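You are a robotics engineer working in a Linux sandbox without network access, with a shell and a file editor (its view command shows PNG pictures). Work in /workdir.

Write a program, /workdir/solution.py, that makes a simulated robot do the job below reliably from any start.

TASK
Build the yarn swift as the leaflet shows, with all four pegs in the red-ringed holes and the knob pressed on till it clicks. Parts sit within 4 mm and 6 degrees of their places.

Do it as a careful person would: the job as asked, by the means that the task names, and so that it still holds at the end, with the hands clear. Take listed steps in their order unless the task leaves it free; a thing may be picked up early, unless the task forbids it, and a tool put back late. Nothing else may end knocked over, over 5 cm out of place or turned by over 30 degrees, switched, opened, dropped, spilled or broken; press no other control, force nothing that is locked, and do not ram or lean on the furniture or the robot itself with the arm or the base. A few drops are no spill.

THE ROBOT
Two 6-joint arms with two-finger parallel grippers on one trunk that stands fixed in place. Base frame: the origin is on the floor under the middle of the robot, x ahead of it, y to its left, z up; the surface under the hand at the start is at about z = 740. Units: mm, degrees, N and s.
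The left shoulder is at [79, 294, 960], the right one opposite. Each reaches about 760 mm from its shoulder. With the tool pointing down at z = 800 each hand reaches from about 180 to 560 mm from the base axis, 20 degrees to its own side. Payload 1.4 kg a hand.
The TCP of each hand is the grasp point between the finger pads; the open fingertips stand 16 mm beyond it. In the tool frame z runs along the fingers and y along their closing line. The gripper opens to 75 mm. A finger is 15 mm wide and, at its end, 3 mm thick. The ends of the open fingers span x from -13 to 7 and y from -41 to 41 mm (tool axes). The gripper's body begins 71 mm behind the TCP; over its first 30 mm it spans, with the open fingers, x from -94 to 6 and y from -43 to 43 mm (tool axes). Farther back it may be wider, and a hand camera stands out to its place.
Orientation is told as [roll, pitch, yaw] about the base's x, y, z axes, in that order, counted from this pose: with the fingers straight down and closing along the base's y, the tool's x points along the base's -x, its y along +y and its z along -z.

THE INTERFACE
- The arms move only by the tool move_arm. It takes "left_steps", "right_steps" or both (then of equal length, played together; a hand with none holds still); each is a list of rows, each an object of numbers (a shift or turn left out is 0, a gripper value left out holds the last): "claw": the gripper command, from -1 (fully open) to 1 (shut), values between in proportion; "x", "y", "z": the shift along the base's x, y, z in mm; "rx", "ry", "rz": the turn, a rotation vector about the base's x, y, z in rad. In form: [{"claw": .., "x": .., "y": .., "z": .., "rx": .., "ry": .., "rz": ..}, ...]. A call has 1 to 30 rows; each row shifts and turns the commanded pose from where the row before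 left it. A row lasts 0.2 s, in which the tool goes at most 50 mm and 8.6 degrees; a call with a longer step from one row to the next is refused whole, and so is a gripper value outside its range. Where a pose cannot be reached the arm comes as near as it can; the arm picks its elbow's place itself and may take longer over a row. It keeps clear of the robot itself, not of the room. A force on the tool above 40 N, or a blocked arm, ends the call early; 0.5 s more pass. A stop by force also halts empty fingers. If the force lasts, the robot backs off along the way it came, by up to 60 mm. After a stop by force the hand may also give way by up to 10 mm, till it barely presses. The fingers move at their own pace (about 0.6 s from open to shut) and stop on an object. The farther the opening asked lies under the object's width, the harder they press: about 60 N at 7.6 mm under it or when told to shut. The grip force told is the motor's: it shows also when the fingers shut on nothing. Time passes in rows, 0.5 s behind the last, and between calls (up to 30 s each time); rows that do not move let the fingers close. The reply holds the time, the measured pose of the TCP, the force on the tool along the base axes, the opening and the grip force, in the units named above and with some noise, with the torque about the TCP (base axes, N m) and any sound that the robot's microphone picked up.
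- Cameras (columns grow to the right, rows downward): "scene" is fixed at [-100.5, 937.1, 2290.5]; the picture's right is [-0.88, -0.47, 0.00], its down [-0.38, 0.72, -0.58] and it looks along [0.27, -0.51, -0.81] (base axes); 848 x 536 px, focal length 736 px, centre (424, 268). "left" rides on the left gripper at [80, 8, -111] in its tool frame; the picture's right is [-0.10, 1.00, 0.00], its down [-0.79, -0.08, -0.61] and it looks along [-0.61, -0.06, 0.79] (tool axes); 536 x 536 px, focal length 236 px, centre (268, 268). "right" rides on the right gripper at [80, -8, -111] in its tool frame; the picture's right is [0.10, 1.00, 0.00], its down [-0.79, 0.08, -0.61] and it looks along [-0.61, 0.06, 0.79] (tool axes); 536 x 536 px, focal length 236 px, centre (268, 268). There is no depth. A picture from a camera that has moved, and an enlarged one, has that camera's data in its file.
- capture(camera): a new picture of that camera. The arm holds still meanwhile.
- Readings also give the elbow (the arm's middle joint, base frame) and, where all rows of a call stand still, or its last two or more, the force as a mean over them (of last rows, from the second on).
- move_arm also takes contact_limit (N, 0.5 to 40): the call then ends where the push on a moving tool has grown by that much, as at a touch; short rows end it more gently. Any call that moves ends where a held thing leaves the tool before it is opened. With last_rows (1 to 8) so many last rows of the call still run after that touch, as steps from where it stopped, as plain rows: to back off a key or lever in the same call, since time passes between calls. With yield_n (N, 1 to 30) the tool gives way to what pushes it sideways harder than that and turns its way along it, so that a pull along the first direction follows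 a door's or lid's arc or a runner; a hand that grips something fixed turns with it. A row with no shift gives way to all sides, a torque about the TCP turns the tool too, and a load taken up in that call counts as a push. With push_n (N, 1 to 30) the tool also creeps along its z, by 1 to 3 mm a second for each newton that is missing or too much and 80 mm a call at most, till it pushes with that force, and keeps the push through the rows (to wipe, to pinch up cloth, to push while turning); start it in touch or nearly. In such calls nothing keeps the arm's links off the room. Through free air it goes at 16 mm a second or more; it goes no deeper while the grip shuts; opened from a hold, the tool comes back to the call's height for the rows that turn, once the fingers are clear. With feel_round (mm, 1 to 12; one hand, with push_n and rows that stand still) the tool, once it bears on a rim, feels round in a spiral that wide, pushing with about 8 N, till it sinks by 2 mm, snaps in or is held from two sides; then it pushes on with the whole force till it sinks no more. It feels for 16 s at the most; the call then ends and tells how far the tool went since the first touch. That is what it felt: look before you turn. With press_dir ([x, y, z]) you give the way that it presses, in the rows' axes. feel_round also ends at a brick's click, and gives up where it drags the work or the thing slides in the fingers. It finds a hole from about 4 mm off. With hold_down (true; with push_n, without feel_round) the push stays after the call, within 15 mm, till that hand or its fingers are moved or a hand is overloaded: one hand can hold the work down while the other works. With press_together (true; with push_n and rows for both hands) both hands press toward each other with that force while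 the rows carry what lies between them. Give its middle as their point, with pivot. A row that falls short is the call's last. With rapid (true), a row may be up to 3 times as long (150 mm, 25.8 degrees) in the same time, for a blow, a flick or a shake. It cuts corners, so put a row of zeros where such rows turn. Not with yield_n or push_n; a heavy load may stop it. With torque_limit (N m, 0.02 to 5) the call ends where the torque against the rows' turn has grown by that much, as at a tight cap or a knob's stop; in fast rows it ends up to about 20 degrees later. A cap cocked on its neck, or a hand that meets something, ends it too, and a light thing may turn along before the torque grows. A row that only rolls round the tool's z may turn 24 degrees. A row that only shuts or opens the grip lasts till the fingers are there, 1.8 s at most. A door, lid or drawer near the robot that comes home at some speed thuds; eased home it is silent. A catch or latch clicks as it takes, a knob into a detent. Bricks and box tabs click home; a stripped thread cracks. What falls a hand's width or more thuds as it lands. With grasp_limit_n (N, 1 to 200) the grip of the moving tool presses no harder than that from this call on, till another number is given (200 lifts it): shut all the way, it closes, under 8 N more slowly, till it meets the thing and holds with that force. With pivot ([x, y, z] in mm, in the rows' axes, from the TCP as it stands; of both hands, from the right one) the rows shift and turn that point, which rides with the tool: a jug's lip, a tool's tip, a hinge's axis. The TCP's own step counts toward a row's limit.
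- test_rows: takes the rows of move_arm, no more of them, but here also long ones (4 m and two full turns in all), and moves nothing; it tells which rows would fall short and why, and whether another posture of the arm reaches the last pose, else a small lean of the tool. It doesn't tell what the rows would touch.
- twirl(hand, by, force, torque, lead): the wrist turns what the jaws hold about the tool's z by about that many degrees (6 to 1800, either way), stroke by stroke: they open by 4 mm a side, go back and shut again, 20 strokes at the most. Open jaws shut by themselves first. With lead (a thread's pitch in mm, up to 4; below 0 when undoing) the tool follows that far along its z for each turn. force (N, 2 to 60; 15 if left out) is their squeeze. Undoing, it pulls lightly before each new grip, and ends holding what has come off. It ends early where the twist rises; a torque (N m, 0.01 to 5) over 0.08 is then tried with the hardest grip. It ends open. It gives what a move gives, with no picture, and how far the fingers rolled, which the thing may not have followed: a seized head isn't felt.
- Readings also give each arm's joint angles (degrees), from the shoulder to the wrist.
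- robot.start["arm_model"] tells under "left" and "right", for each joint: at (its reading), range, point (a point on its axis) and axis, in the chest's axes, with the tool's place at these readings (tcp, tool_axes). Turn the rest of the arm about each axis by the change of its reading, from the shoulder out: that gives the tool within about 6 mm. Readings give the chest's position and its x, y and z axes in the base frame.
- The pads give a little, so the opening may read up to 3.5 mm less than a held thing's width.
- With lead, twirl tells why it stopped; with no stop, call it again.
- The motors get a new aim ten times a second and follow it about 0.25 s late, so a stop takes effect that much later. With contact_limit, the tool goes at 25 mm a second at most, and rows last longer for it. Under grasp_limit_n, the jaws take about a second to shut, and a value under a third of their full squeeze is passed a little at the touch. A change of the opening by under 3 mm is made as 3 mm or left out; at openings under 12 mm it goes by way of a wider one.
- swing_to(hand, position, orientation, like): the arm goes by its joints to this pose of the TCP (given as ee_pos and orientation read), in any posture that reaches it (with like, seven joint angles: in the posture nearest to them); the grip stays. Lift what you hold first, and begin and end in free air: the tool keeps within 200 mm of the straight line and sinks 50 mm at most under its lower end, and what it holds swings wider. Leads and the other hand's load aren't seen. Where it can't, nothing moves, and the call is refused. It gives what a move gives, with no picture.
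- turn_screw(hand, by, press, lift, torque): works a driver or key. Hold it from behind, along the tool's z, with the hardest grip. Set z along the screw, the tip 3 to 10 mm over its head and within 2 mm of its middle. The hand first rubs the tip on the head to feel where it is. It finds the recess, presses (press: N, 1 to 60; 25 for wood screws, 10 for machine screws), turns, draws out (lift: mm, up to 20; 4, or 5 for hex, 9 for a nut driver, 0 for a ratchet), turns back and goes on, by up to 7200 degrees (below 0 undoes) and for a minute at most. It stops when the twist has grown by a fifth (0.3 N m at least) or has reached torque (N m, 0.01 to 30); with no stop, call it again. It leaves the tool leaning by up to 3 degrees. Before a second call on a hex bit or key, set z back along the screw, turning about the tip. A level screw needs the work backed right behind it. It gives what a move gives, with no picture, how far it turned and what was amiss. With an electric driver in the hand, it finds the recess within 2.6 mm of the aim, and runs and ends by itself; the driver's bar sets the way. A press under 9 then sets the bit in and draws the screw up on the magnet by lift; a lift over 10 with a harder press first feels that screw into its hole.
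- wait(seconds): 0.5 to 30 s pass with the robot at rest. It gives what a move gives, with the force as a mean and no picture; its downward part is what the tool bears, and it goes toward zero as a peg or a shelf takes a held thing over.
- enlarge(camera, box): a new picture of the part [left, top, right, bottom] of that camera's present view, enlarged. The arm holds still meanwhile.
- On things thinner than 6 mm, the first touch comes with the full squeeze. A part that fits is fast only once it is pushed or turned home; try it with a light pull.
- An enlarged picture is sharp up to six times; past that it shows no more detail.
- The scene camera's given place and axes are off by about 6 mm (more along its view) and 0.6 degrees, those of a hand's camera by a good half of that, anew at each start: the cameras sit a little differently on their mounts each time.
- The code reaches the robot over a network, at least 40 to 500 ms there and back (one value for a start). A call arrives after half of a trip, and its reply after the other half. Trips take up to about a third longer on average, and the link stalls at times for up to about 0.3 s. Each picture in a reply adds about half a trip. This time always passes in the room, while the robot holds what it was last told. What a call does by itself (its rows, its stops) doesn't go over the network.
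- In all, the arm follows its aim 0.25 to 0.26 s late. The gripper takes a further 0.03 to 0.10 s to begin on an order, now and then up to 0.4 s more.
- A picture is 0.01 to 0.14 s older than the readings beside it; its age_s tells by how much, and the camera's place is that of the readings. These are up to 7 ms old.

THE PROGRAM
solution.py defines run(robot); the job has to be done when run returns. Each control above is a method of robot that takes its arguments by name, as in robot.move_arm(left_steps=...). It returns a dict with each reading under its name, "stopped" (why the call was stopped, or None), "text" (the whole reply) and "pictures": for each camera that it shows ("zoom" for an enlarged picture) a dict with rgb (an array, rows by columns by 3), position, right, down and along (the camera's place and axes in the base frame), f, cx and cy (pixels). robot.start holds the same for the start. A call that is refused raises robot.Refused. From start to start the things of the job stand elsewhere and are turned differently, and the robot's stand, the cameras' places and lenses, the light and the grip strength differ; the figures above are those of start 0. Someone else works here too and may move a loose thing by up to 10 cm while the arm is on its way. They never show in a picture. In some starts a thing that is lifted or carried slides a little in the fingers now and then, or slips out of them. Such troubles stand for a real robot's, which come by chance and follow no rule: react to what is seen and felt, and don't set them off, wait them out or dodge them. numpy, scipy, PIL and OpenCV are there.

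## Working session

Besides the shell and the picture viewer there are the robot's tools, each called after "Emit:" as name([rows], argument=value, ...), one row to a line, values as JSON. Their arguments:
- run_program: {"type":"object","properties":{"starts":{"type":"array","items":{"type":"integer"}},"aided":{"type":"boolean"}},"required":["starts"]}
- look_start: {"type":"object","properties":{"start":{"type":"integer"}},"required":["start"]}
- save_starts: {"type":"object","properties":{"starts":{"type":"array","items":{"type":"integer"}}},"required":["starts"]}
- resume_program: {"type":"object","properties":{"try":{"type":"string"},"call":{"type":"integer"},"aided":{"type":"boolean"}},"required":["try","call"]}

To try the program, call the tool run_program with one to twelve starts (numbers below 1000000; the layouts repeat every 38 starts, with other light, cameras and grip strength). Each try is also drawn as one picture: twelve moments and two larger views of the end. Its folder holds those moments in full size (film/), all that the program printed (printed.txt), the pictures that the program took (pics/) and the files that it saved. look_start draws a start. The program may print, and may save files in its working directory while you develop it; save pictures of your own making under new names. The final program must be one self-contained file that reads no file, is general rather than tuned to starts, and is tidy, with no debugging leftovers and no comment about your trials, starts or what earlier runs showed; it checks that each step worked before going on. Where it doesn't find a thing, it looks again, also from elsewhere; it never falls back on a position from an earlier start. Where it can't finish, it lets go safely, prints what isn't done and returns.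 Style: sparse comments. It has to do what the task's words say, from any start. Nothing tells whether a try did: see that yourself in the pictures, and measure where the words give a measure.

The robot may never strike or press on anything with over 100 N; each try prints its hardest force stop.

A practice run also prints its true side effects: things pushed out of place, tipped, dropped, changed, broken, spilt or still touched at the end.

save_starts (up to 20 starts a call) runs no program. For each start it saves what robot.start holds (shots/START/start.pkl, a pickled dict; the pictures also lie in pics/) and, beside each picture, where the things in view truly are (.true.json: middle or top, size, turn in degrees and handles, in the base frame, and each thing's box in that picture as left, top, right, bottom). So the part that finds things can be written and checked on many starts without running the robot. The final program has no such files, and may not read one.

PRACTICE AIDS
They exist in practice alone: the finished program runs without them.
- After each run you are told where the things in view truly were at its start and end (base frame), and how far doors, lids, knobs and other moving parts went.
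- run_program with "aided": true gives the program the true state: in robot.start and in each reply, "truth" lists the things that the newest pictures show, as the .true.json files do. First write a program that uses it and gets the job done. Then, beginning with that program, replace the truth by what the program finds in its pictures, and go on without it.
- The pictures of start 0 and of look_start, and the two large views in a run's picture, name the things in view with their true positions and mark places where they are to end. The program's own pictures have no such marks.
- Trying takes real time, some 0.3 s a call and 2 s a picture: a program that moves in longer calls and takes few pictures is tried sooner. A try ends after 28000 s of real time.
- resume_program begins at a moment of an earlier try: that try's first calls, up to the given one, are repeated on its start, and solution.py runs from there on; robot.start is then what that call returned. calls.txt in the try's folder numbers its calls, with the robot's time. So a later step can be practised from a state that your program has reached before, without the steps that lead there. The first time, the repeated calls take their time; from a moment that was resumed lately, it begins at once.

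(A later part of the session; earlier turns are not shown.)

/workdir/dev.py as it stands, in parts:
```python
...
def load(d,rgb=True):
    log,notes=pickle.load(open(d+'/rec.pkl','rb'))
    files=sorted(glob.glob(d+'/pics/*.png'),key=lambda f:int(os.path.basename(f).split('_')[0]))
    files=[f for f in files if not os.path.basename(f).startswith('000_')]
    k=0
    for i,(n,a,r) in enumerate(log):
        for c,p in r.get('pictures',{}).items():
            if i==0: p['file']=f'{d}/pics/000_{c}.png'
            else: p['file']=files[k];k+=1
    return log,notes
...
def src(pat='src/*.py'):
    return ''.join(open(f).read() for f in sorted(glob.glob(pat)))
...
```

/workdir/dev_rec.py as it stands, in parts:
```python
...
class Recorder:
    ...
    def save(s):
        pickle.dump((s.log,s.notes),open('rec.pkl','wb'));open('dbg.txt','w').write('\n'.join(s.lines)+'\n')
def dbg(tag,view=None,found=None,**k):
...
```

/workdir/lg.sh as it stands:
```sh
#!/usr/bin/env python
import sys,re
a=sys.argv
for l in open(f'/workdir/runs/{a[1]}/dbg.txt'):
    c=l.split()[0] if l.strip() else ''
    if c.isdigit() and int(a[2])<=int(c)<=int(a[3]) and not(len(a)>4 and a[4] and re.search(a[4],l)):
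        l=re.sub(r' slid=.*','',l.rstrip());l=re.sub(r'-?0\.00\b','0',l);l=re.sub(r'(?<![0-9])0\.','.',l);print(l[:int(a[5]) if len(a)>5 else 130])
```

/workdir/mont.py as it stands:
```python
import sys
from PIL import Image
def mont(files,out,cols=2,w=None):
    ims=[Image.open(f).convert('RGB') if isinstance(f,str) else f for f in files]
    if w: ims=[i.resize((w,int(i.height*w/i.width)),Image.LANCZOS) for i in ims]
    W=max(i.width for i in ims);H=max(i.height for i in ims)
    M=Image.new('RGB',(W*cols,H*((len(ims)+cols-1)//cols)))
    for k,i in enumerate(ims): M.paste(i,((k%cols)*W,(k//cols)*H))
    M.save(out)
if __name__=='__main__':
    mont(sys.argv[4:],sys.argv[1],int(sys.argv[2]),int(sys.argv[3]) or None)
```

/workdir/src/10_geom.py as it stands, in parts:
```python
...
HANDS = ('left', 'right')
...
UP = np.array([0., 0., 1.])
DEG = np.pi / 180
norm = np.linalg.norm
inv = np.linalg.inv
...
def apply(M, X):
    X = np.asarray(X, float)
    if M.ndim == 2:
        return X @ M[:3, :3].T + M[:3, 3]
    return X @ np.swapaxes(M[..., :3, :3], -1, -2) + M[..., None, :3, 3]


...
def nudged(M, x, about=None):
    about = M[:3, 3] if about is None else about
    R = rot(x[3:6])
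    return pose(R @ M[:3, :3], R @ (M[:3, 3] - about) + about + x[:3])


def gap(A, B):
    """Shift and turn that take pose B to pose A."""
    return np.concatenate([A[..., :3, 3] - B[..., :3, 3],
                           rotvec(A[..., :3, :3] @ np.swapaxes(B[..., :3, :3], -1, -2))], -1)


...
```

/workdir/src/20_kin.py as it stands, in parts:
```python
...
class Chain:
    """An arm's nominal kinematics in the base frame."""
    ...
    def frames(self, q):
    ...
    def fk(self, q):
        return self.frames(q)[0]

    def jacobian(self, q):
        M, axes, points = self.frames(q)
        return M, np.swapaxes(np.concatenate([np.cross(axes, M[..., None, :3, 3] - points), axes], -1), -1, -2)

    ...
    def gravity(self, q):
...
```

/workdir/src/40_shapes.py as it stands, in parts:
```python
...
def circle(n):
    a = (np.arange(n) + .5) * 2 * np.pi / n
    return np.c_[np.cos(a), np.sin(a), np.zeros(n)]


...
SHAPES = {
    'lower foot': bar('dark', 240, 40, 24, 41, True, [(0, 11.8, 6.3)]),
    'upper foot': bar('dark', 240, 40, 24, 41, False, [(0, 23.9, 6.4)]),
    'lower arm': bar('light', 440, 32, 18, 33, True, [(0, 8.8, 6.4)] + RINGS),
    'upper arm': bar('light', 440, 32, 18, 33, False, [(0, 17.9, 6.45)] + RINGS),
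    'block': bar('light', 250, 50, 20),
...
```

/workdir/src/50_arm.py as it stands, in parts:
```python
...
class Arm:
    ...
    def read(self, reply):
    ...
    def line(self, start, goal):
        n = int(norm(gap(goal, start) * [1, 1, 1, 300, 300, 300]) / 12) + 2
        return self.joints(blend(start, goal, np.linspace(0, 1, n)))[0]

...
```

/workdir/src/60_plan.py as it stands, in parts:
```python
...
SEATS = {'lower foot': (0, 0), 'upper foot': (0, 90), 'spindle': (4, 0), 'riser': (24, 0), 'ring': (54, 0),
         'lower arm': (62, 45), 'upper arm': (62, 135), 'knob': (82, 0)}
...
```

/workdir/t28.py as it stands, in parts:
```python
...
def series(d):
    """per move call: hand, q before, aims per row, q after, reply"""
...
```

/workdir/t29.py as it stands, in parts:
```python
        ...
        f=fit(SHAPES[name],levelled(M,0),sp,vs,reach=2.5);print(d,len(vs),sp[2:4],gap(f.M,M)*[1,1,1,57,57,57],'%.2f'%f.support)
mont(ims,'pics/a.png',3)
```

```bash
cd /workdir && cat > t33.py <<'E'
import sys,re,glob,numpy as np
np.set_printoptions(precision=2,suppress=True,linewidth=170)
for pat in sys.argv[1:]:
    R=[];seqs=[]
    for f in sorted(glob.glob(f'runs/{pat}_start*/dbg.txt')):
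        prev=None;part=''
        for l in open(f):
            m=re.match(r'(\d+) held (.*) v\d',l)
            if m: part=m[2]
            m=re.match(r'(\d+) trim error=\[(.*)\] height=(\S+) change=\[(.*)\] trail=\[(.*)\]',l)
            if not m: continue
            c,e,h,ch,tr=int(m[1]),np.array(m[2].split(),float),float(m[3]),np.array(m[4].split(),float),np.array(m[5].split(),float)
            if prev and prev[0]==c-1: R.append((part,prev[1],ch,k));k+=1;seqs[-1].append(ch[0])
            else: k=0;seqs.append([f[5:16],part,ch[0]])
            prev=(c,ch)
    for grp in ('foot','spindle|peg|knob','riser|ring|lower arm','upper arm'):
        for j in (0,1):
            for first in (True,False):
                A=np.array([(a[j],b[j]) for p,a,b,k in R if re.search(grp,p) and abs(a[j])>.09 and (k==0)==first])
                if len(A)>3: print(pat,grp,'j',j+4,'first' if first else 'later',len(A),'after: med|.| %.2f p80 %.2f mean %.2f  unmoved %.2f'%(np.median(abs(A[:,1])),np.percentile(abs(A[:,1]),80),A[:,1].mean(),np.mean(abs(A[:,1]-A[:,0])<.03)))
for s in [s for s in seqs if len(s)>7][:14]: print(s[:2],np.array(s[2:]))
E
python t33.py 012 013
```

```text
012 foot j 4 first 25 after: med|.| 0.14 p80 0.32 mean 0.01  unmoved 0.04
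012 foot j 4 later 88 after: med|.| 0.18 p80 0.31 mean 0.09  unmoved 0.05
012 foot j 5 first 25 after: med|.| 0.15 p80 0.22 mean -0.07  unmoved 0.00
012 foot j 5 later 56 after: med|.| 0.10 p80 0.13 mean 0.01  unmoved 0.25
012 spindle|peg|knob j 4 first 15 after: med|.| 0.15 p80 0.25 mean 0.07  unmoved 0.00
012 spindle|peg|knob j 4 later 51 after: med|.| 0.16 p80 0.32 mean 0.02  unmoved 0.10
012 spindle|peg|knob j 5 first 16 after: med|.| 0.30 p80 0.41 mean -0.06  unmoved 0.06
012 spindle|peg|knob j 5 later 56 after: med|.| 0.23 p80 0.57 mean -0.13  unmoved 0.25
012 riser|ring|lower arm j 4 first 29 after: med|.| 0.25 p80 1.36 mean 0.34  unmoved 0.00
012 riser|ring|lower arm j 4 later 92 after: med|.| 0.37 p80 1.36 mean 0.34  unmoved 0.11
012 riser|ring|lower arm j 5 first 24 after: med|.| 0.16 p80 0.26 mean -0.02  unmoved 0.17
012 riser|ring|lower arm j 5 later 51 after: med|.| 0.12 p80 0.22 mean 0.03  unmoved 0.20
012 upper arm j 4 later 7 after: med|.| 0.10 p80 0.30 mean 0.10  unmoved 0.00
012 upper arm j 5 later 7 after: med|.| 0.10 p80 0.26 mean -0.14  unmoved 0.29
013 foot j 4 first 82 after: med|.| 0.35 p80 0.73 mean -0.19  unmoved 0.04
013 foot j 4 later 344 after: med|.| 0.24 p80 0.78 mean 0.04  unmoved 0.07
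013 foot j 5 first 83 after: med|.| 0.16 p80 0.27 mean 0.01  unmoved 0.19
013 foot j 5 later 258 after: med|.| 0.14 p80 0.26 mean 0.01  unmoved 0.22
013 spindle|peg|knob j 4 first 20 after: med|.| 0.20 p80 0.41 mean 0.14  unmoved 0.00
013 spindle|peg|knob j 4 later 43 after: med|.| 0.14 p80 0.26 mean 0.03  unmoved 0.16
013 spindle|peg|knob j 5 first 20 after: med|.| 0.11 p80 0.23 mean 0.04  unmoved 0.20
013 spindle|peg|knob j 5 later 31 after: med|.| 0.11 p80 0.15 mean 0.01  unmoved 0.26
013 upper arm j 4 first 11 after: med|.| 0.23 p80 0.59 mean 0.17  unmoved 0.09
013 upper arm j 4 later 36 after: med|.| 0.17 p80 0.25 mean 0.09  unmoved 0.11
013 upper arm j 5 first 12 after: med|.| 0.09 p80 0.17 mean -0.07  unmoved 0.25
013 upper arm j 5 later 29 after: med|.| 0.13 p80 0.18 mean -0.06  unmoved 0.14
['013_start1/', 'upper foot'] [-0.24  0.44  0.42  0.05  0.05 -0.1  -0.15  0.06  0.18 -0.04]
['013_start1/', 'upper foot'] [-0.57 -0.27  0.17  0.22  0.17  0.05]
['013_start1/', 'upper foot'] [-0.19 -0.12  0.16  0.03 -0.15  0.08  0.09  0.27 -0.  ]
['013_start1/', 'upper foot'] [-0.07  0.21  0.28  0.29  0.25  0.08 -0.15  0.21  0.35 -0.09 -0.05]
['013_start1/', 'upper arm'] [-0.71  0.38  0.26  0.06 -0.13  0.25  0.  ]
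['013_start1/', 'upper arm'] [-0.51  0.34 -0.03 -0.13 -0.13 -0.15 -0.1 ]
['013_start1/', 'upper arm'] [-0.45  0.11  0.53  0.04 -0.04 -0.2   0.09]
['013_start1/', 'upper arm'] [-0.12 -0.1   0.23 -0.21  0.02 -0.1   0.35]
['013_start1/', 'peg 3'] [-0.48  0.62  0.43  0.38 -0.25  0.01]
['013_start1/', 'peg 3'] [-0.32 -0.36 -0.36 -0.14  0.07  0.24  0.07  0.06 -0.28  0.05  0.03]
['013_start10', 'upper foot'] [-1.42 -1.23 -1.1  -1.05 -1.02 -1.   -0.96]
['013_start10', 'upper foot'] [-1.21  0.46  0.83  1.7   1.74  1.68  1.57]
['013_start10', 'upper foot'] [-2.67  0.88  0.63  0.85  1.04  1.08  0.56]
['013_start10', 'upper foot'] [-3.09 -2.24 -1.71 -1.07 -0.33  0.74  0.79]
```

```bash
cd /workdir && cat t28.py | head -30; ./lg.sh 013_start10 40 92 'held|stand' 130 | head -60
```

```text
from dev import *
exec(src('src/[1-7]*.py'))
def series(d):
    """per move call: hand, q before, aims per row, q after, reply"""
    log,notes=load('runs/'+d)
    class R: pass
    r=R();r.start=log[0][2];rig=Rig(r,flat(430,20,746));M={h:a.chain.fk(a.aim) for h,a in rig.arms.items()};out=[]
    for c,(nm,k,rep) in enumerate(log[1:],1):
        for h,a in rig.arms.items():
            b=a.q
            if h+'_ee_pos' in rep: a.read(rep)
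            if h+'_steps' in k:
                A=[]
                for row in k[h+'_steps']:
                    M[h]=nudged(M[h],np.array([row.get(x,0) for x in('x','y','z','rx','ry','rz')]));A.append(a.chain.ik(M[h])[0])
                n=[n for n in notes if n['call']==c]
                if n and 'state' in n[0] and not rep['stopped']: M[h]=a.chain.fk(n[0]['state'][3][h][1])
                out.append((c,h,b,np.array(A),a.q,rep,a.chain,k))
    return out,log,notes
if __name__=='__main__':
  for d in sys.argv[1:]:
    S,log,notes=series(d)
    for h in HANDS:
        X=[];Y=[]
        for c,hh,b,A,q,rep,ch,k in S:
            if hh==h and len(k)==1:
                J=ch.jacobian(q)[1];w=np.r_[rep[h+'_contact_force'],np.array(rep[h+'_wrist_torque'])*1000];X.append(A[-1]-q);Y.append(J.T@w/1000)
        X,Y=np.array(X),np.array(Y)
        print(d,h,'K',np.array([np.polyfit(X[:,j],Y[:,j],1)[0] for j in range(6)]),'r',np.array([np.corrcoef(X[:,j],Y[:,j])[0,1] for j in range(6)]))
41 loose upper foot v41 sup .83/783 moved=[.01 .06 .06 .05 0 .03]
41 at grip miss=[.58 -1.03 .13 .41 -.08 .18]
42 shut opening=39.50
43 gripped v43 sup .81/339 moved=[-.82 .16 .10 .06 .44 -.35] grip=[47.73 -.10 9.66]
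46 TRIAL upper foot trim=.50 dip=2.50
48 hover error=[4.51 .18 -.03] height=-.04 tilt=.61
49 hover error=[4.02 -.70 -.29] height=-.29 tilt=.91
50 hover error=[5.25 -3.03 -.46] height=-.25 tilt=1.38
51 hover error=[5.46 -3.54 -.38] height=-.19 tilt=1.39
52 trim error=[5.86 -3.80 -.40] height=-.82 change=[-1.42 .13 -.40] trail=[.28 .57 .67]
53 trim error=[5.13 -3.14 -.40] height=-.02 change=[-1.23 .13 -.41] trail=[-.11 .62 .67]
54 trim error=[4.43 -2.89 -.42] height=-.21 change=[-1.10 .04 -.42] trail=[-.33 .64 .67]
55 trim error=[4.35 -2.65 -.40] height=-.19 change=[-1.05 .09 -.40] trail=[-.48 .64 .67]
56 trim error=[4.26 -2.54 -.39] height=-.27 change=[-1.02 .10 -.39] trail=[-.51 .64 .67]
57 trim error=[3.93 -2.69 -.43] height=-.43 change=[-1.00 -.02 -.42] trail=[-.55 .63 .67]
58 trim error=[3.98 -2.40 -.38] height=-.42 change=[-.96 .08 -.39] trail=[-.70 .63 .67]
60 hover error=[4.57 -1.98 -.33] height=-.34 tilt=.31
61 hover error=[4.74 -2.22 -.35] height=-.16 tilt=.96
62 hover error=[5.26 -2.50 -.32] height=-.67 tilt=1.04
63 hover error=[4.83 -2.39 -.36] height=-.18 tilt=1.31
64 trim error=[5.47 -2.73 -.34] height=-.43 change=[-1.21 .32 -.37] trail=[-.84 .63 .67]
65 trim error=[-1.06 2.51 -.29] height=-3.05 change=[.46 .21 -.34] trail=[-.71 .66 .67]
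66 trim error=[-3.24 3.07 -.34] height=-9.69 change=[.83 -.12 -.34] trail=[-.55 .63 .67]
67 trim error=[-6.26 6.15 -.33] height=-12.03 change=[1.70 -.02 -.36] trail=[-.40 .66 .67]
68 trim error=[-6.25 6.37 -.33] height=-11.67 change=[1.74 .02 -.37] trail=[-.25 .66 .67]
69 trim error=[-5.94 6.28 -.33] height=-11.53 change=[1.68 .06 -.38] trail=[-.10 .66 .67]
70 trim error=[-5.72 5.82 -.41] height=-11.48 change=[1.57 -.03 -.43] trail=[.05 .66 .67]
72 hover error=[-6.58 5.29 -.04] height=-11.07 tilt=2.82
73 hover error=[7.54 -6.87 -.05] height=-9.67 tilt=2.08
74 hover error=[9.02 -8.04 -.08] height=-8.37 tilt=2.67
75 hover error=[10.62 -9.26 -.07] height=-8.69 tilt=2.76
76 trim error=[10.17 -8.91 -.06] height=-4.51 change=[-2.67 0 -.03] trail=[.20 .66 .62]
77 trim error=[-3.30 2.92 0] height=-7.65 change=[.88 0 -.01] trail=[.35 .66 .62]
78 trim error=[-2.50 1.97 0] height=-10.25 change=[.63 -.06 0] trail=[.51 .66 .62]
79 trim error=[-3.33 2.71 -.02] height=-11.32 change=[.85 -.06 -.02] trail=[.66 .66 .62]
80 trim error=[-4.13 3.27 -.04] height=-11.78 change=[1.04 -.11 -.04] trail=[.81 .66 .62]
81 trim error=[-4.34 3.38 -.05] height=-11.76 change=[1.08 -.13 -.04] trail=[.96 .62 .62]
82 trim error=[-2.43 1.57 -.06] height=-11.60 change=[.56 -.16 -.04] trail=[1.11 .59 .62]
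84 hover error=[-2.13 1.04 -.04] height=-12.10 tilt=.69
85 hover error=[9.38 -8.73 -.08] height=-8.10 tilt=2.83
86 hover error=[8.95 -8.12 -.07] height=-7.25 tilt=2.64
87 hover error=[10.96 -9.85 -.07] height=-8.87 tilt=3.18
88 trim error=[11.73 -10.52 -.07] height=-9.57 change=[-3.09 -.06 -.02] trail=[1.25 .54 .62]
89 trim error=[8.40 -7.91 .14] height=-11.06 change=[-2.24 -.04 .17] trail=[1.10 .54 .62]
90 trim error=[6.41 -6.24 .29] height=-11.32 change=[-1.71 .02 .32] trail=[.95 .54 .62]
91 trim error=[4.07 -4.19 .50] height=-12.04 change=[-1.07 .11 .51] trail=[.81 .54 .62]
92 trim error=[1.00 -1.88 .49] height=-9.83 change=[-.33 0 .50] trail=[.66 .51 .84]
```

```bash
cd /workdir && cat > t34.py <<'E'
exec(open('t28.py').read().split("if __name__")[0])
rows=[]
for d in sorted(glob.glob('runs/01[23]_start*')):
    S,log,notes=series(d[5:]);st=[n for n in notes if 'state' in n];calls=np.array([n['call'] for n in st])
    lg={n['call']:n['tag'] for n in notes}
    for c,h,b,A,q,rep,ch,k in S:
        if len(k)>1 or len(A)<5 or rep['stopped']: continue
        n=st[min(np.searchsorted(calls,c),len(st)-1)];holds,grip=n['state'][3][h][4:6]
        gripping=rep[h+'_gripper_force']>20
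        if gripping!=bool(holds): continue
        nxt=[x for x in notes if c<=x['call']<=c+1]
        if any('DEPTH' in x['tag'] or 'trim' in x['tag'] or 'lowered' in x['tag'] or 'rub' in x['tag'] for x in nxt): continue
        M,J=ch.jacobian(q);tau=np.zeros(6)
        if holds:
            P=apply(M@grip,UP*SHAPES[holds].size[2]/2);_,ax,pt=ch.frames(q);tau=np.cross(ax,P-pt)[:,2]/1000
            if (M@grip)[2,3]<746+SEATS.get(holds,(67,0))[0]+28: continue
        if M[2,3]<790: continue
        tail=A[-1]-A[max(len(A)-5,0)];mono=(np.abs(q-b)>2*DEG)&(np.abs(tail)>.5*DEG)&(np.sign(tail)==np.sign(q-b))
        rows.append((d[5:],h,c,holds,mono*np.sign(tail),(A[-1]-q)/DEG,tau,ch.gravity(q),q))
pickle.dump(rows,open('/tmp/rows.pkl','wb'));print(len(rows))
E
python t34.py; cat > t35.py <<'E'
from dev import *
rows=pickle.load(open('/tmp/rows.pkl','rb'))
groups=['foot','arm','spindle','ring','riser']
for j in range(6):
    R=[r for r in rows if r[4][j]!=0];keys=sorted({(r[0],r[1]) for r in R});y=np.array([r[5][j] for r in R]);s=np.array([r[4][j] for r in R]);g=np.array([r[7][j] for r in R])
    own=np.array([[(r[0],r[1])==k for k in keys] for r in R],float);load=np.array([[r[6][j]*(bool(r[3]) and n in r[3]) for n in groups] for r in R]);t=np.array([r[2] for r in R])/300
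    def ls(X,ridge=1e-3):
        w=np.ones(len(y))
        for _ in range(6):
            c=np.linalg.solve(X.T@(X*w[:,None])+ridge*np.eye(X.shape[1]),X.T@(w*y));e=y-X@c;sd=1.48*np.median(abs(e));w=1/(1+(e/(2*sd))**2)
        return c,sd
    K=len(keys);B=np.c_[own,own*s[:,None]]
    c0,s0=ls(B);c1,s1=ls(np.c_[B,load]);c2,s2=ls(np.c_[B,load,g,s*abs(g)]);c3,s3=ls(np.c_[B,load,own*g[:,None],s*abs(g),own*t[:,None]],.02);c4,s4=ls(np.c_[B,load,own*g[:,None],s*abs(g)],.02);c5,s5=ls(np.c_[B,load,g,s*abs(g),own*t[:,None]],.02)
    print('j',j+1,len(R),'sd',np.array([s0,s1,s2,s4,s5,s3]),'F %.2f+-%.2f off %.2f+-%.2f'%(c1[K:2*K].mean(),c1[K:2*K].std(),c1[:K].mean(),c1[:K].std()),'load',c2[2*K:2*K+5],'g,s|g|',c2[-2:],'gsd %.2f'%g.std(),'own g %.2f drift %.2f'%(c3[2*K+5:3*K+5].std(),c3[-K:].std()))
E
python t35.py
```

```text
974
j 1 420 sd [0.11 0.11 0.11 0.11 0.11 0.11] F 0.28+-0.10 off 0.01+-0.08 load [0. 0. 0. 0. 0.] g,s|g| [0. 0.] gsd 0.00 own g 0.00 drift 0.28
j 2 558 sd [0.32 0.32 0.24 0.22 0.21 0.18] F 1.25+-0.16 off -0.17+-0.21 load [ 1.03  0.85  0.5  -0.59 -0.04] g,s|g| [-0.02  0.08] gsd 2.23 own g 0.06 drift 0.40
j 3 647 sd [0.52 0.5  0.5  0.46 0.46 0.41] F 0.95+-0.19 off -0.37+-0.55 load [-0.53  2.53  1.27  2.58  1.55] g,s|g| [-0.16  0.16] gsd 0.37 own g 0.35 drift 1.22
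j 4 615 sd [0.43 0.41 0.39 0.35 0.32 0.3 ] F 0.74+-0.20 off 0.13+-0.35 load [ 3.09 13.08  6.38 -8.77 -1.39] g,s|g| [0.05 0.41] gsd 0.28 own g 0.98 drift 0.96
j 5 199 sd [0.12 0.12 0.13 0.11 0.06 0.06] F 0.70+-0.15 off -0.06+-0.14 load [ 4.67  0.61  0.26  7.78 -4.11] g,s|g| [-0.07  0.47] gsd 0.09 own g 0.33 drift 0.39
j 6 331 sd [0.17 0.17 0.17 0.17 0.14 0.14] F 0.66+-0.09 off 0.02+-0.11 load [-1.88  1.23  0.    0.18 -0.04] g,s|g| [0.1  3.26] gsd 0.00 own g 0.01 drift 0.43
```

```bash
cd /workdir && cat > t36.py <<'E'
exec(open('t28.py').read().split("if __name__")[0])
d=sys.argv[1];S,log,notes=series(d);K=np.array([80,80,80,10,10,10.])
W,H=1400,170;im=np.full((H*4,W,3),255,np.uint8);N=len(log)
for c,h,b,A,q,rep,ch,k in S:
    if h!=sys.argv[2]: continue
    J=ch.jacobian(q)[1];w=np.r_[rep[h+'_contact_force'],np.array(rep[h+'_wrist_torque'])*1000];t=-J.T@w/1000/K/DEG;e=(A[-1]-q)/DEG
    for j in range(4):
        for v,col in ((e[j],(0,0,255)),(t[j]-e[j],(255,0,0))): cv2.circle(im,(int(c/N*W),int(H*(j+.5)-v*H/7)),2,col,-1)
for j in range(4):
    for v in (-2,0,2): cv2.line(im,(0,int(H*(j+.5)-v*H/7)),(W,int(H*(j+.5)-v*H/7)),(0,0,0) if v==0 else (200,200,200))
for n in notes:
    if n['tag'].startswith('take'): cv2.putText(im,n['tag'][5:],(int(n['call']/N*W),12),0,.4,(0,120,0))
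Image.fromarray(im).save('pics/a.png')
E
python t36.py 013_start6 left
```

```text
(no output)
```

View /workdir/pics/a.png

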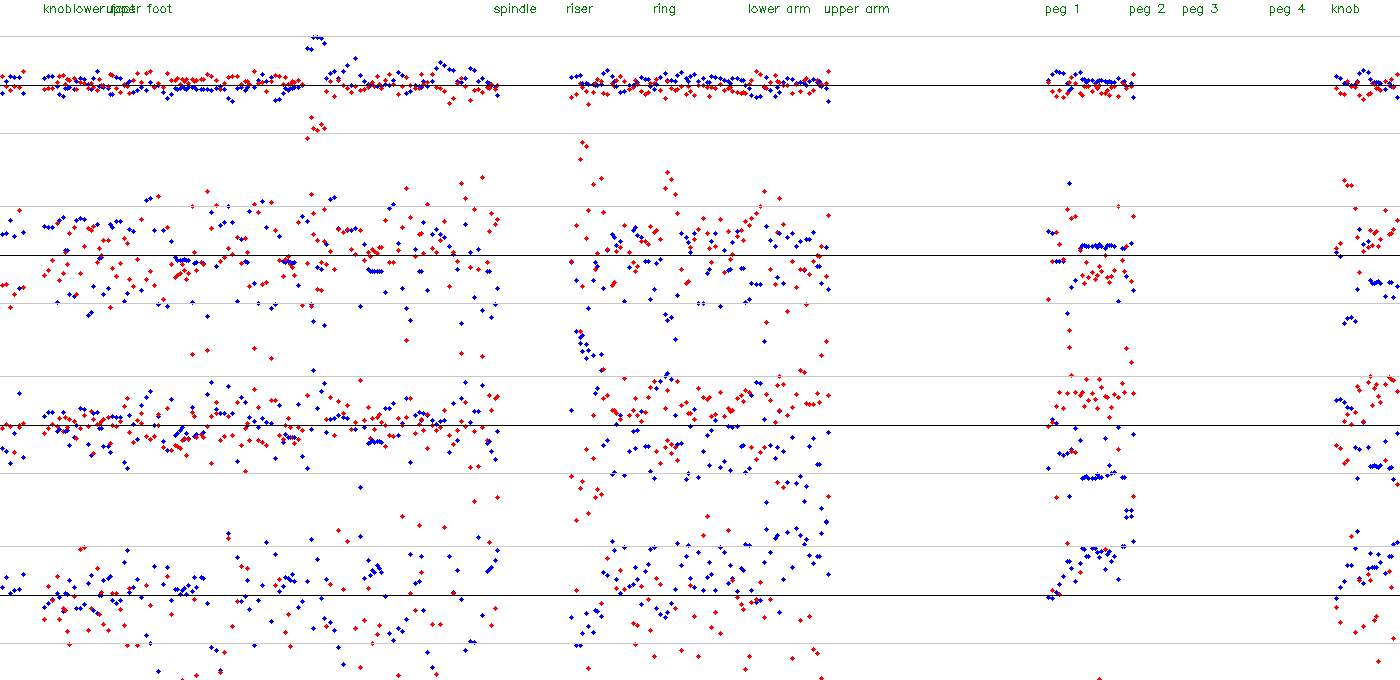

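```bash
cd /workdir && python - <<'E'
from dev import *
import collections
C=collections.Counter();ex={}
for d in sorted(glob.glob('runs/01[23]_start*')):
    log,notes=pickle.load(open(d+'/rec.pkl','rb'))
    for i,(n,k,r) in enumerate(log):
        for l in r['text'].split('\n'):
            key=re.sub(r'-?[\d.]+','#',l)[:150];C[key]+=1;ex.setdefault(key,(d,i))
for k,c in C.most_common():
    if not re.match(r'(left|right)_|chest|time',k): print(c,k,ex[k])
log,notes=pickle.load(open('runs/013_start6/rec.pkl','rb'))
print([ (n['call'],n['tag']) for n in notes if 262<n['call']<282])
E
cat > t37.py <<'E'
exec(open('t28.py').read().split("if __name__")[0])
S,log,notes=series(sys.argv[1])
for c,h,b,A,q,rep,ch,k in S:
    if int(sys.argv[2])<=c<=int(sys.argv[3]): print(c,h[0],len(A),'q',np.round(q/DEG),'e',(A[-1]-q)/DEG,'min elbow spare %.1f'%((A[:,2]-ch.least[2]).min()/DEG),'dt %.1f'%(rep['time']-log[c-1][2]['time']-.2*len(A)),'cart',gap(ch.fk(A[-1]),ch.fk(q))[:3].round(0))
E
python t37.py 013_start6 262 284
```

```text
3038 left joints allow a turn about the tool's z of: [#, #] ('runs/012_start1', 1)
1571 taken ('runs/012_start1', 4)
1393 right joints allow a turn about the tool's z of: [#, #] ('runs/012_start1', 2)
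786 # times; it has an f, cx and cy of its own ('runs/012_start2', 22)
9 the left tool went since the first touch: [#, #, #] ('runs/013_start1', 145)
9 stopped in row # (left hand): the force on the tool changed by as much as was asked; the commanded pose now lies on the row's line, as far along as th ('runs/013_start1', 147)
3 stops so far: # ('runs/012_start2', 429)
3 heard: snap ('runs/012_start3', 421)
3 stopped in row # (left hand): it sank and bears again, or is held from two sides; the commanded pose is now the measured one ('runs/013_start10', 231)
2 stopped in row # (left hand): the arm was blocked (hand on something outside); the commanded pose is now the measured one ('runs/012_start3', 426)
1 stopped in row # (left hand): the arm was blocked; the commanded pose is now the measured one ('runs/012_start2', 429)
1 heard: thud ('runs/012_start5', 456)
1 heard: thud, thud ('runs/012_start5', 457)
[(263, 'held spindle'), (263, 'stand'), (263, 'DEPTH spindle'), (263, 'RESULT spindle'), (267, 'stand'), (267, 'built spindle'), (267, 'take riser'), (271, 'loose riser'), (271, 'hover'), (273, 'loose riser'), (273, 'at grip'), (276, 'loose riser'), (276, 'at grip'), (279, 'loose riser'), (279, 'at grip')]Traceback (most recent call last):
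  File "/workdir/t37.py", line 4, in <module>
    if int(sys.argv[2])<=c<=int(sys.argv[3]): print(c,h[0],len(A),'q',np.round(q/DEG),'e',(A[-1]-q)/DEG,'min elbow spare %.1f'%((A[:,2]-ch.least[2]).min()/DEG),'dt %.1f'%(rep['time']-log[c-1][2]['time']-.2*len(A)),'cart',gap(ch.fk(A[-1]),ch.fk(q))[:3].round(0))
                                                                                                                                                                                       ~~~~~~~~~~~^^^^^^^^
KeyError: 'time'
```

```bash
cd /workdir && python - <<'E'
from dev import *
log,notes=pickle.load(open('runs/013_start6/rec.pkl','rb'))
print(log[270][2].keys())
log,notes=pickle.load(open('runs/013_start1/rec.pkl','rb'));print(log[147][2]['stopped'])
E
sed -i "s/'dt %.1f'%(rep\['time'\]-log\[c-1\]\[2\]\['time'\]-.2\*len(A))/'dt %.1f'%(T[c]-T[c-1]-.2*len(A))/; 3i T=[0]+[float(l.split()[1]) for l in open('runs/'+sys.argv[1]+'/calls.txt')]" t37.py; python t37.py 013_start6 262 284
```

```text
dict_keys(['stopped', 'text', 'time', 'left_ee_pos', 'left_orientation', 'left_contact_force', 'left_wrist_torque', 'left_opening', 'left_gripper_force', 'left_joint angles', 'left_elbow', 'right_ee_pos', 'right_orientation', 'right_contact_force', 'right_wrist_torque', 'right_opening', 'right_gripper_force', 'right_joint angles', 'right_elbow', "left joints allow a turn about the tool's z of", 'chest position', 'chest axes', 'pictures', 'wall'])
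stopped in row 3 (left hand): the force on the tool changed by as much as was asked; the commanded pose now lies on the row's line, as far along as the tool got
262 r 5 q [48. 45. 80. 29. 91.  2.] e [ 0.14  1.59 -0.07 -0.47 -0.01  0.46] min elbow spare 48.9 dt 1.0 cart [ -2.  -0. -13.]
264 r 1 q [47. 45. 80. 29. 91.  2.] e [ 0.15  0.29 -1.2   0.31  0.07  0.14] min elbow spare 49.1 dt 1.0 cart [2. 4. 4.]
265 r 1 q [47. 45. 80. 29. 91.  2.] e [ 0.15  0.32 -1.2   0.33  0.07  0.14] min elbow spare 49.1 dt 0.9 cart [2. 4. 3.]
266 r 8 q [47. 41. 74. 37. 91.  2.] e [-0.15 -1.11 -2.23  1.92 -0.3   0.11] min elbow spare 42.3 dt 0.7 cart [ 3.  3. 20.]
268 r 4 q [47. 40. 68. 44. 91.  1.] e [-0.18 -0.82 -2.11  1.84 -0.16 -0.02] min elbow spare 36.2 dt 1.0 cart [ 2.  1. 17.]
269 r 27 q [-45.  10.  95.  74.  90. -11.] e [-0.62 -0.9   0.85  0.7  -0.59 -0.48] min elbow spare 38.3 dt 0.8 cart [-6.  4.  1.]
270 l 15 q [-24.  67.  38.  67. 101.  55.] e [ 0.29 -0.29  0.61 -0.91  0.38  0.85] min elbow spare 9.0 dt 0.8 cart [ 3. -1. -0.]
272 l 8 q [-23.  71.  41.  60. 101.  55.] e [ 0.34 -1.04  3.83 -2.06  0.36  0.82] min elbow spare 9.6 dt 1.0 cart [-5. -5. -8.]
274 l 5 q [-23.  71.  41.  59. 101.  55.] e [ 0.38 -3.63  3.59 -2.09 -0.3   0.13] min elbow spare 11.4 dt 0.9 cart [ 5. -3. 17.]
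275 l 4 q [-23.  70.  42.  58. 101.  55.] e [ 0.04 -3.99  3.69 -1.57 -0.35  0.16] min elbow spare 13.1 dt 0.8 cart [ 2. -1. 19.]
277 l 4 q [-24.  69.  44.  58. 101.  55.] e [ 0.06 -3.68  2.75 -0.76 -0.33  0.15] min elbow spare 15.1 dt 0.9 cart [ 2. -1. 20.]
278 l 4 q [-24.  69.  41.  58. 101.  55.] e [ 0.01 -2.19  3.05 -1.3  -0.36  0.17] min elbow spare 14.7 dt 0.9 cart [-2. -2.  6.]
280 l 5 q [-24.  69.  44.  58. 101.  55.] e [ 0.01 -1.04  2.87 -1.53 -0.32  0.15] min elbow spare 15.1 dt 1.0 cart [-4. -3. -3.]
281 l 5 q [-24.  69.  44.  58. 101.  55.] e [-0.02 -0.31  1.29 -0.64 -0.32  0.08] min elbow spare 15.7 dt 0.7 cart [-2. -2. -3.]
282 l 1 q [-24.  69.  44.  58. 101.  55.] e [-0.01 -0.48  1.48 -0.68 -0.33  0.1 ] min elbow spare 15.7 dt 1.0 cart [-2. -2. -2.]
284 l 7 q [-24.  68.  40.  63. 101.  55.] e [ 0.03 -4.1   2.25 -0.87 -0.33  0.16] min elbow spare 12.5 dt 0.9 cart [ 5.  1. 26.]
```

```bash
cd /workdir && python - <<'E'
s=open('t34.py').read()
s=s.replace("    for c,h,b,A,q,rep,ch,k in S:\n","    bad=set()\n    for c,h,b,A,q,rep,ch,k in S:\n        if len(k)>1 or rep['stopped']: bad.add(h)\n        if h in bad: continue\n")
s=s.replace("ch.gravity(q),q))","ch.gravity(q),q,inv(J),A,b))")
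open('t34.py','w').write(s)
E
python t34.py; python t35.py; python - <<'E'
from dev import *
rows=pickle.load(open('/tmp/rows.pkl','rb'))
import collections
C=collections.Counter((r[0],r[1]) for r in rows)
for key,n in C.most_common(2):
    print(key)
    for r in rows:
        if (r[0],r[1])==key and r[4][2]!=0 and r[2]%2==0: print(r[2],(r[3] or '-')[:7].ljust(7),'q',np.round(r[8][1:4]/np.pi*180),'way',r[4][1:4].astype(int),'e',r[5][1:4],'g',r[7][1:4].round(1))
E
```

```text
801
j 1 386 sd [0.11 0.11 0.11 0.11 0.1  0.1 ] F 0.29+-0.09 off -0.01+-0.06 load [0. 0. 0. 0. 0.] g,s|g| [0. 0.] gsd 0.00 own g 0.00 drift 0.28
j 2 468 sd [0.28 0.28 0.21 0.18 0.17 0.15] F 1.22+-0.12 off -0.16+-0.17 load [0.8  1.   0.46 0.25 0.23] g,s|g| [-0.03  0.08] gsd 2.18 own g 0.05 drift 0.50
j 3 533 sd [0.38 0.38 0.38 0.34 0.35 0.32] F 0.94+-0.25 off -0.20+-0.30 load [ 0.42  1.75  1.25 -0.43  0.7 ] g,s|g| [-0.04  0.13] gsd 0.37 own g 0.19 drift 1.01
j 4 490 sd [0.34 0.31 0.3  0.28 0.26 0.23] F 0.70+-0.18 off 0.00+-0.23 load [ 7.72  9.62  6.19 -0.95  0.32] g,s|g| [0.03 0.38] gsd 0.29 own g 0.70 drift 0.96
j 5 160 sd [0.06 0.06 0.04 0.05 0.03 0.03] F 0.67+-0.09 off -0.02+-0.09 load [ 5.16 -0.01  0.19 -0.08 -0.74] g,s|g| [-0.47  0.36] gsd 0.07 own g 0.10 drift 0.22
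j 6 296 sd [0.16 0.16 0.16 0.16 0.12 0.12] F 0.68+-0.08 off 0.02+-0.09 load [-0.59  0.68  0.   -0.01 -0.19] g,s|g| [-0.42  2.86] gsd 0.00 own g 0.01 drift 0.42
('013_start5', 'right')
12 -       q [15. 90. 74.] way [ 1 -1  0] e [ 0.96 -1.22  0.77] g [7.6 5.4 0.1]
14 -       q [32. 63. 71.] way [ 1 -1 -1] e [ 0.88 -0.58 -0.29] g [10.1  5.7  0.5]
18 -       q [18. 85. 75.] way [-1  1  1] e [-1.2  0.8  0.5] g [8.  5.4 0.1]
28 upper a q [ 16. 102.  60.] way [-1 -1  1] e [-1.45 -1.26  0.96] g [7.6 5.3 0.1]
38 -       q [62. 45. 70.] way [ 0 -1  0] e [ 1.73 -1.49  0.65] g [12.9  5.4  0.1]
58 -       q [ 9. 97. 71.] way [-1  1  0] e [-1.02  0.92  0.21] g [6.8 5.4 0.1]
226 spindle q [40. 55. 85.] way [ 0 -1  1] e [ 0.86 -1.05  0.88] g [10.7  5.3  0.1]
238 spindle q [39. 79. 61.] way [-1 -1  1] e [-1.95 -1.03  0.78] g [10.5  5.3  0.1]
250 -       q [39. 77. 63.] way [-1 -1  1] e [-2.06 -0.44  0.32] g [10.6  5.3  0.1]
252 -       q [66. 40. 52.] way [ 1 -1 -1] e [ 0.13  1.19 -2.01] g [13.6  6.   0.7]
290 -       q [ 9. 96. 72.] way [-1 -1  1] e [-1.07 -1.15  0.8 ] g [6.8 5.4 0.1]
384 -       q [ 23. 105.  25.] way [-1 -1  1] e [-1.4  -1.27  1.13] g [8.9 5.7 0.8]
468 -       q [29. 94. 54.] way [-1 -1  1] e [-1.57 -1.03  0.91] g [9.3 5.2 0.2]
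470 -       q [26. 87. 64.] way [-1 -1  1] e [-1.34 -1.12  0.89] g [9.2 5.4 0.2]
478 peg 1   q [ 13. 103.  39.] way [-1 -1  1] e [-1.31 -1.2   0.96] g [7.8 6.  0.8]
504 -       q [51. 37. 66.] way [ 1 -1  1] e [ 0.39  0.68 -0.15] g [12.4  5.9  0.8]
506 -       q [37. 76. 66.] way [0 1 0] e [ 0.59  1.24 -0.99] g [10.4  5.4  0.1]
508 -       q [41. 85. 52.] way [ 1  1 -1] e [ 0.75  1.32 -0.96] g [10.5  5.1  0.1]
526 -       q [37. 61. 79.] way [ 0 -1  1] e [ 1.18 -1.2   0.74] g [10.5  5.4  0.1]
538 peg 3   q [27. 80. 59.] way [-1 -1  1] e [-1.6  -0.94  0.64] g [9.6 5.7 0.4]
554 -       q [30. 73. 63.] way [ 0 -1  1] e [-1.43 -1.21  0.8 ] g [10.   5.8  0.5]
578 -       q [10. 97. 71.] way [ 1 -1  0] e [ 0.64 -0.72 -0.07] g [6.9 5.4 0.1]
('012_start5', 'right')
12 -       q [15. 90. 74.] way [ 1 -1  0] e [ 0.98 -1.23  0.7 ] g [7.6 5.4 0.1]
14 -       q [31. 64. 71.] way [ 1 -1 -1] e [ 1.17 -1.04 -0.46] g [10.1  5.7  0.5]
18 -       q [18. 85. 74.] way [-1  1  1] e [-1.14  0.91  0.35] g [8.  5.4 0.1]
28 upper a q [ 16. 102.  61.] way [-1 -1  1] e [-1.46 -1.14  0.52] g [7.6 5.3 0.1]
38 -       q [62. 45. 70.] way [ 0 -1  0] e [ 1.63 -1.39  0.65] g [12.9  5.4  0.1]
58 -       q [ 9. 97. 71.] way [-1  1  0] e [-1.25  1.1   0.35] g [6.8 5.4 0.1]
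126 -       q [43. 82. 54.] way [ 1  1 -1] e [ 1.1   1.   -0.63] g [10.7  5.1  0.1]
132 spindle q [39. 79. 62.] way [ 0  1 -1] e [ 0.7   0.93 -0.67] g [10.5  5.2  0.1]
158 riser   q [ 15. 104.  38.] way [-1  1 -1] e [-1.36  0.97 -1.06] g [8.1 5.8 0.7]
160 riser   q [ 19. 110.  28.] way [ 1  1 -1] e [ 0.98  0.77 -0.87] g [8.2 5.5 0.7]
174 -       q [ 21. 114.  21.] way [-1 -1  1] e [-1.32 -1.01  0.6 ] g [8.3 5.2 0.7]
176 -       q [ 17. 109.  30.] way [-1 -1  1] e [-1.3  -0.91  0.67] g [8.1 5.7 0.7]
218 lower a q [20. 96. 37.] way [-1  1 -1] e [-1.89  0.64 -1.07] g [8.9 6.  0.8]
220 lower a q [ 24. 103.  28.] way [ 1  1 -1] e [ 0.55  0.77 -1.01] g [9.  5.7 0.8]
278 -       q [  6. 122.  16.] way [-1  1 -1] e [-0.92  1.14 -1.3 ] g [6.7 5.9 1. ]
280 -       q [ 16. 130.  -2.] way [ 1  1 -1] e [ 0.69  0.84 -1.11] g [7.3 4.9 1. ]
288 peg 1   q [  4. 116.  23.] way [-1 -1  1] e [-1.33 -1.05  0.82] g [6.7 6.1 1. ]
312 -       q [43. 56. 50.] way [ 0 -1  1] e [ 0.47 -0.59  0.59] g [12.   6.2  0.9]
322 peg 2   q [24. 86. 57.] way [-1 -1  1] e [-1.5  -1.21  0.94] g [9.2 5.7 0.4]
334 -       q [37. 60. 70.] way [ 0 -1  1] e [ 0.99 -1.27  0.91] g [10.8  5.7  0.4]
344 peg 3   q [41. 61. 78.] way [ 0 -1  1] e [-1.67 -0.99  0.67] g [10.9  5.4  0.1]
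420 -       q [40. 62. 77.] way [ 0 -1  1] e [-0.98 -0.92  0.66] g [10.8  5.4  0.1]
460 -       q [10. 97. 72.] way [ 1 -1  0] e [ 0.64 -1.26  0.74] g [6.9 5.4 0.1]
```

```bash
cd /workdir && cat > t38.py <<'E'
from dev import *
exec(src('src/[1-2]*.py'))
rows=pickle.load(open('/tmp/rows.pkl','rb'))
logs={d:pickle.load(open('runs/'+d+'/rec.pkl','rb'))[0] for d in {r[0] for r in rows}}
def test(label,f):
    E={};ch={}
    for d,log in logs.items():
        for h in HANDS:
            c=Chain(log[0][2],h);want={r[2]:r for r in rows if r[0]==d and r[1]==h}
            if not want: continue
            M=M0=c.fk(c.zero)
            for i,(n,k,rep) in enumerate(log[:max(want)+1]):
                for row in k.get(h+'_steps',[]):
                    x=np.array([row.get(a,0) for a in('x','y','z','rx','ry','rz')]);M0=nudged(M0,x);M=f(M,x)
                if i in want: E[d,h,i]=want[i][5]+want[i][9]@gap(M,M0)/DEG
    out=[]
    for j in range(6):
        R=[r for r in rows if r[4][j]!=0 and not r[3]];keys=sorted({(r[0],r[1]) for r in R});y=np.array([E[r[0],r[1],r[2]][j] for r in R]);s=np.array([r[4][j] for r in R]);g=np.array([r[7][j] for r in R])
        own=np.array([[(r[0],r[1])==k for k in keys] for r in R],float);X=np.c_[own,own*s[:,None],g,s*abs(g)];e=y-X@np.linalg.lstsq(X,y,rcond=None)[0];out.append(e.std())
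    print(label,np.array(out))
test('plain',nudged)
for a,b in((1,3),(2,4),(9,3),(1,9),(9,4)): test(f'round {a} {b}',lambda M,x:nudged(M,np.r_[x[:3].round(a),x[3:].round(b)]))
test('dead',lambda M,x:nudged(M,x*np.r_[1,1,1,[norm(x[3:])>1e-3]*3]))
E
python t38.py
```

```text
plain [0.12 0.25 0.47 0.33 0.08 0.19]
round 1 3 [0.19 0.43 0.93 0.76 0.24 0.29]
round 2 4 [0.13 0.25 0.48 0.34 0.07 0.19]
round 9 3 [0.19 0.44 0.94 0.76 0.24 0.29]
round 1 9 [0.12 0.23 0.44 0.32 0.08 0.19]
round 9 4 [0.12 0.25 0.48 0.34 0.07 0.19]
dead [0.15 0.28 0.51 0.38 0.13 0.31]
```

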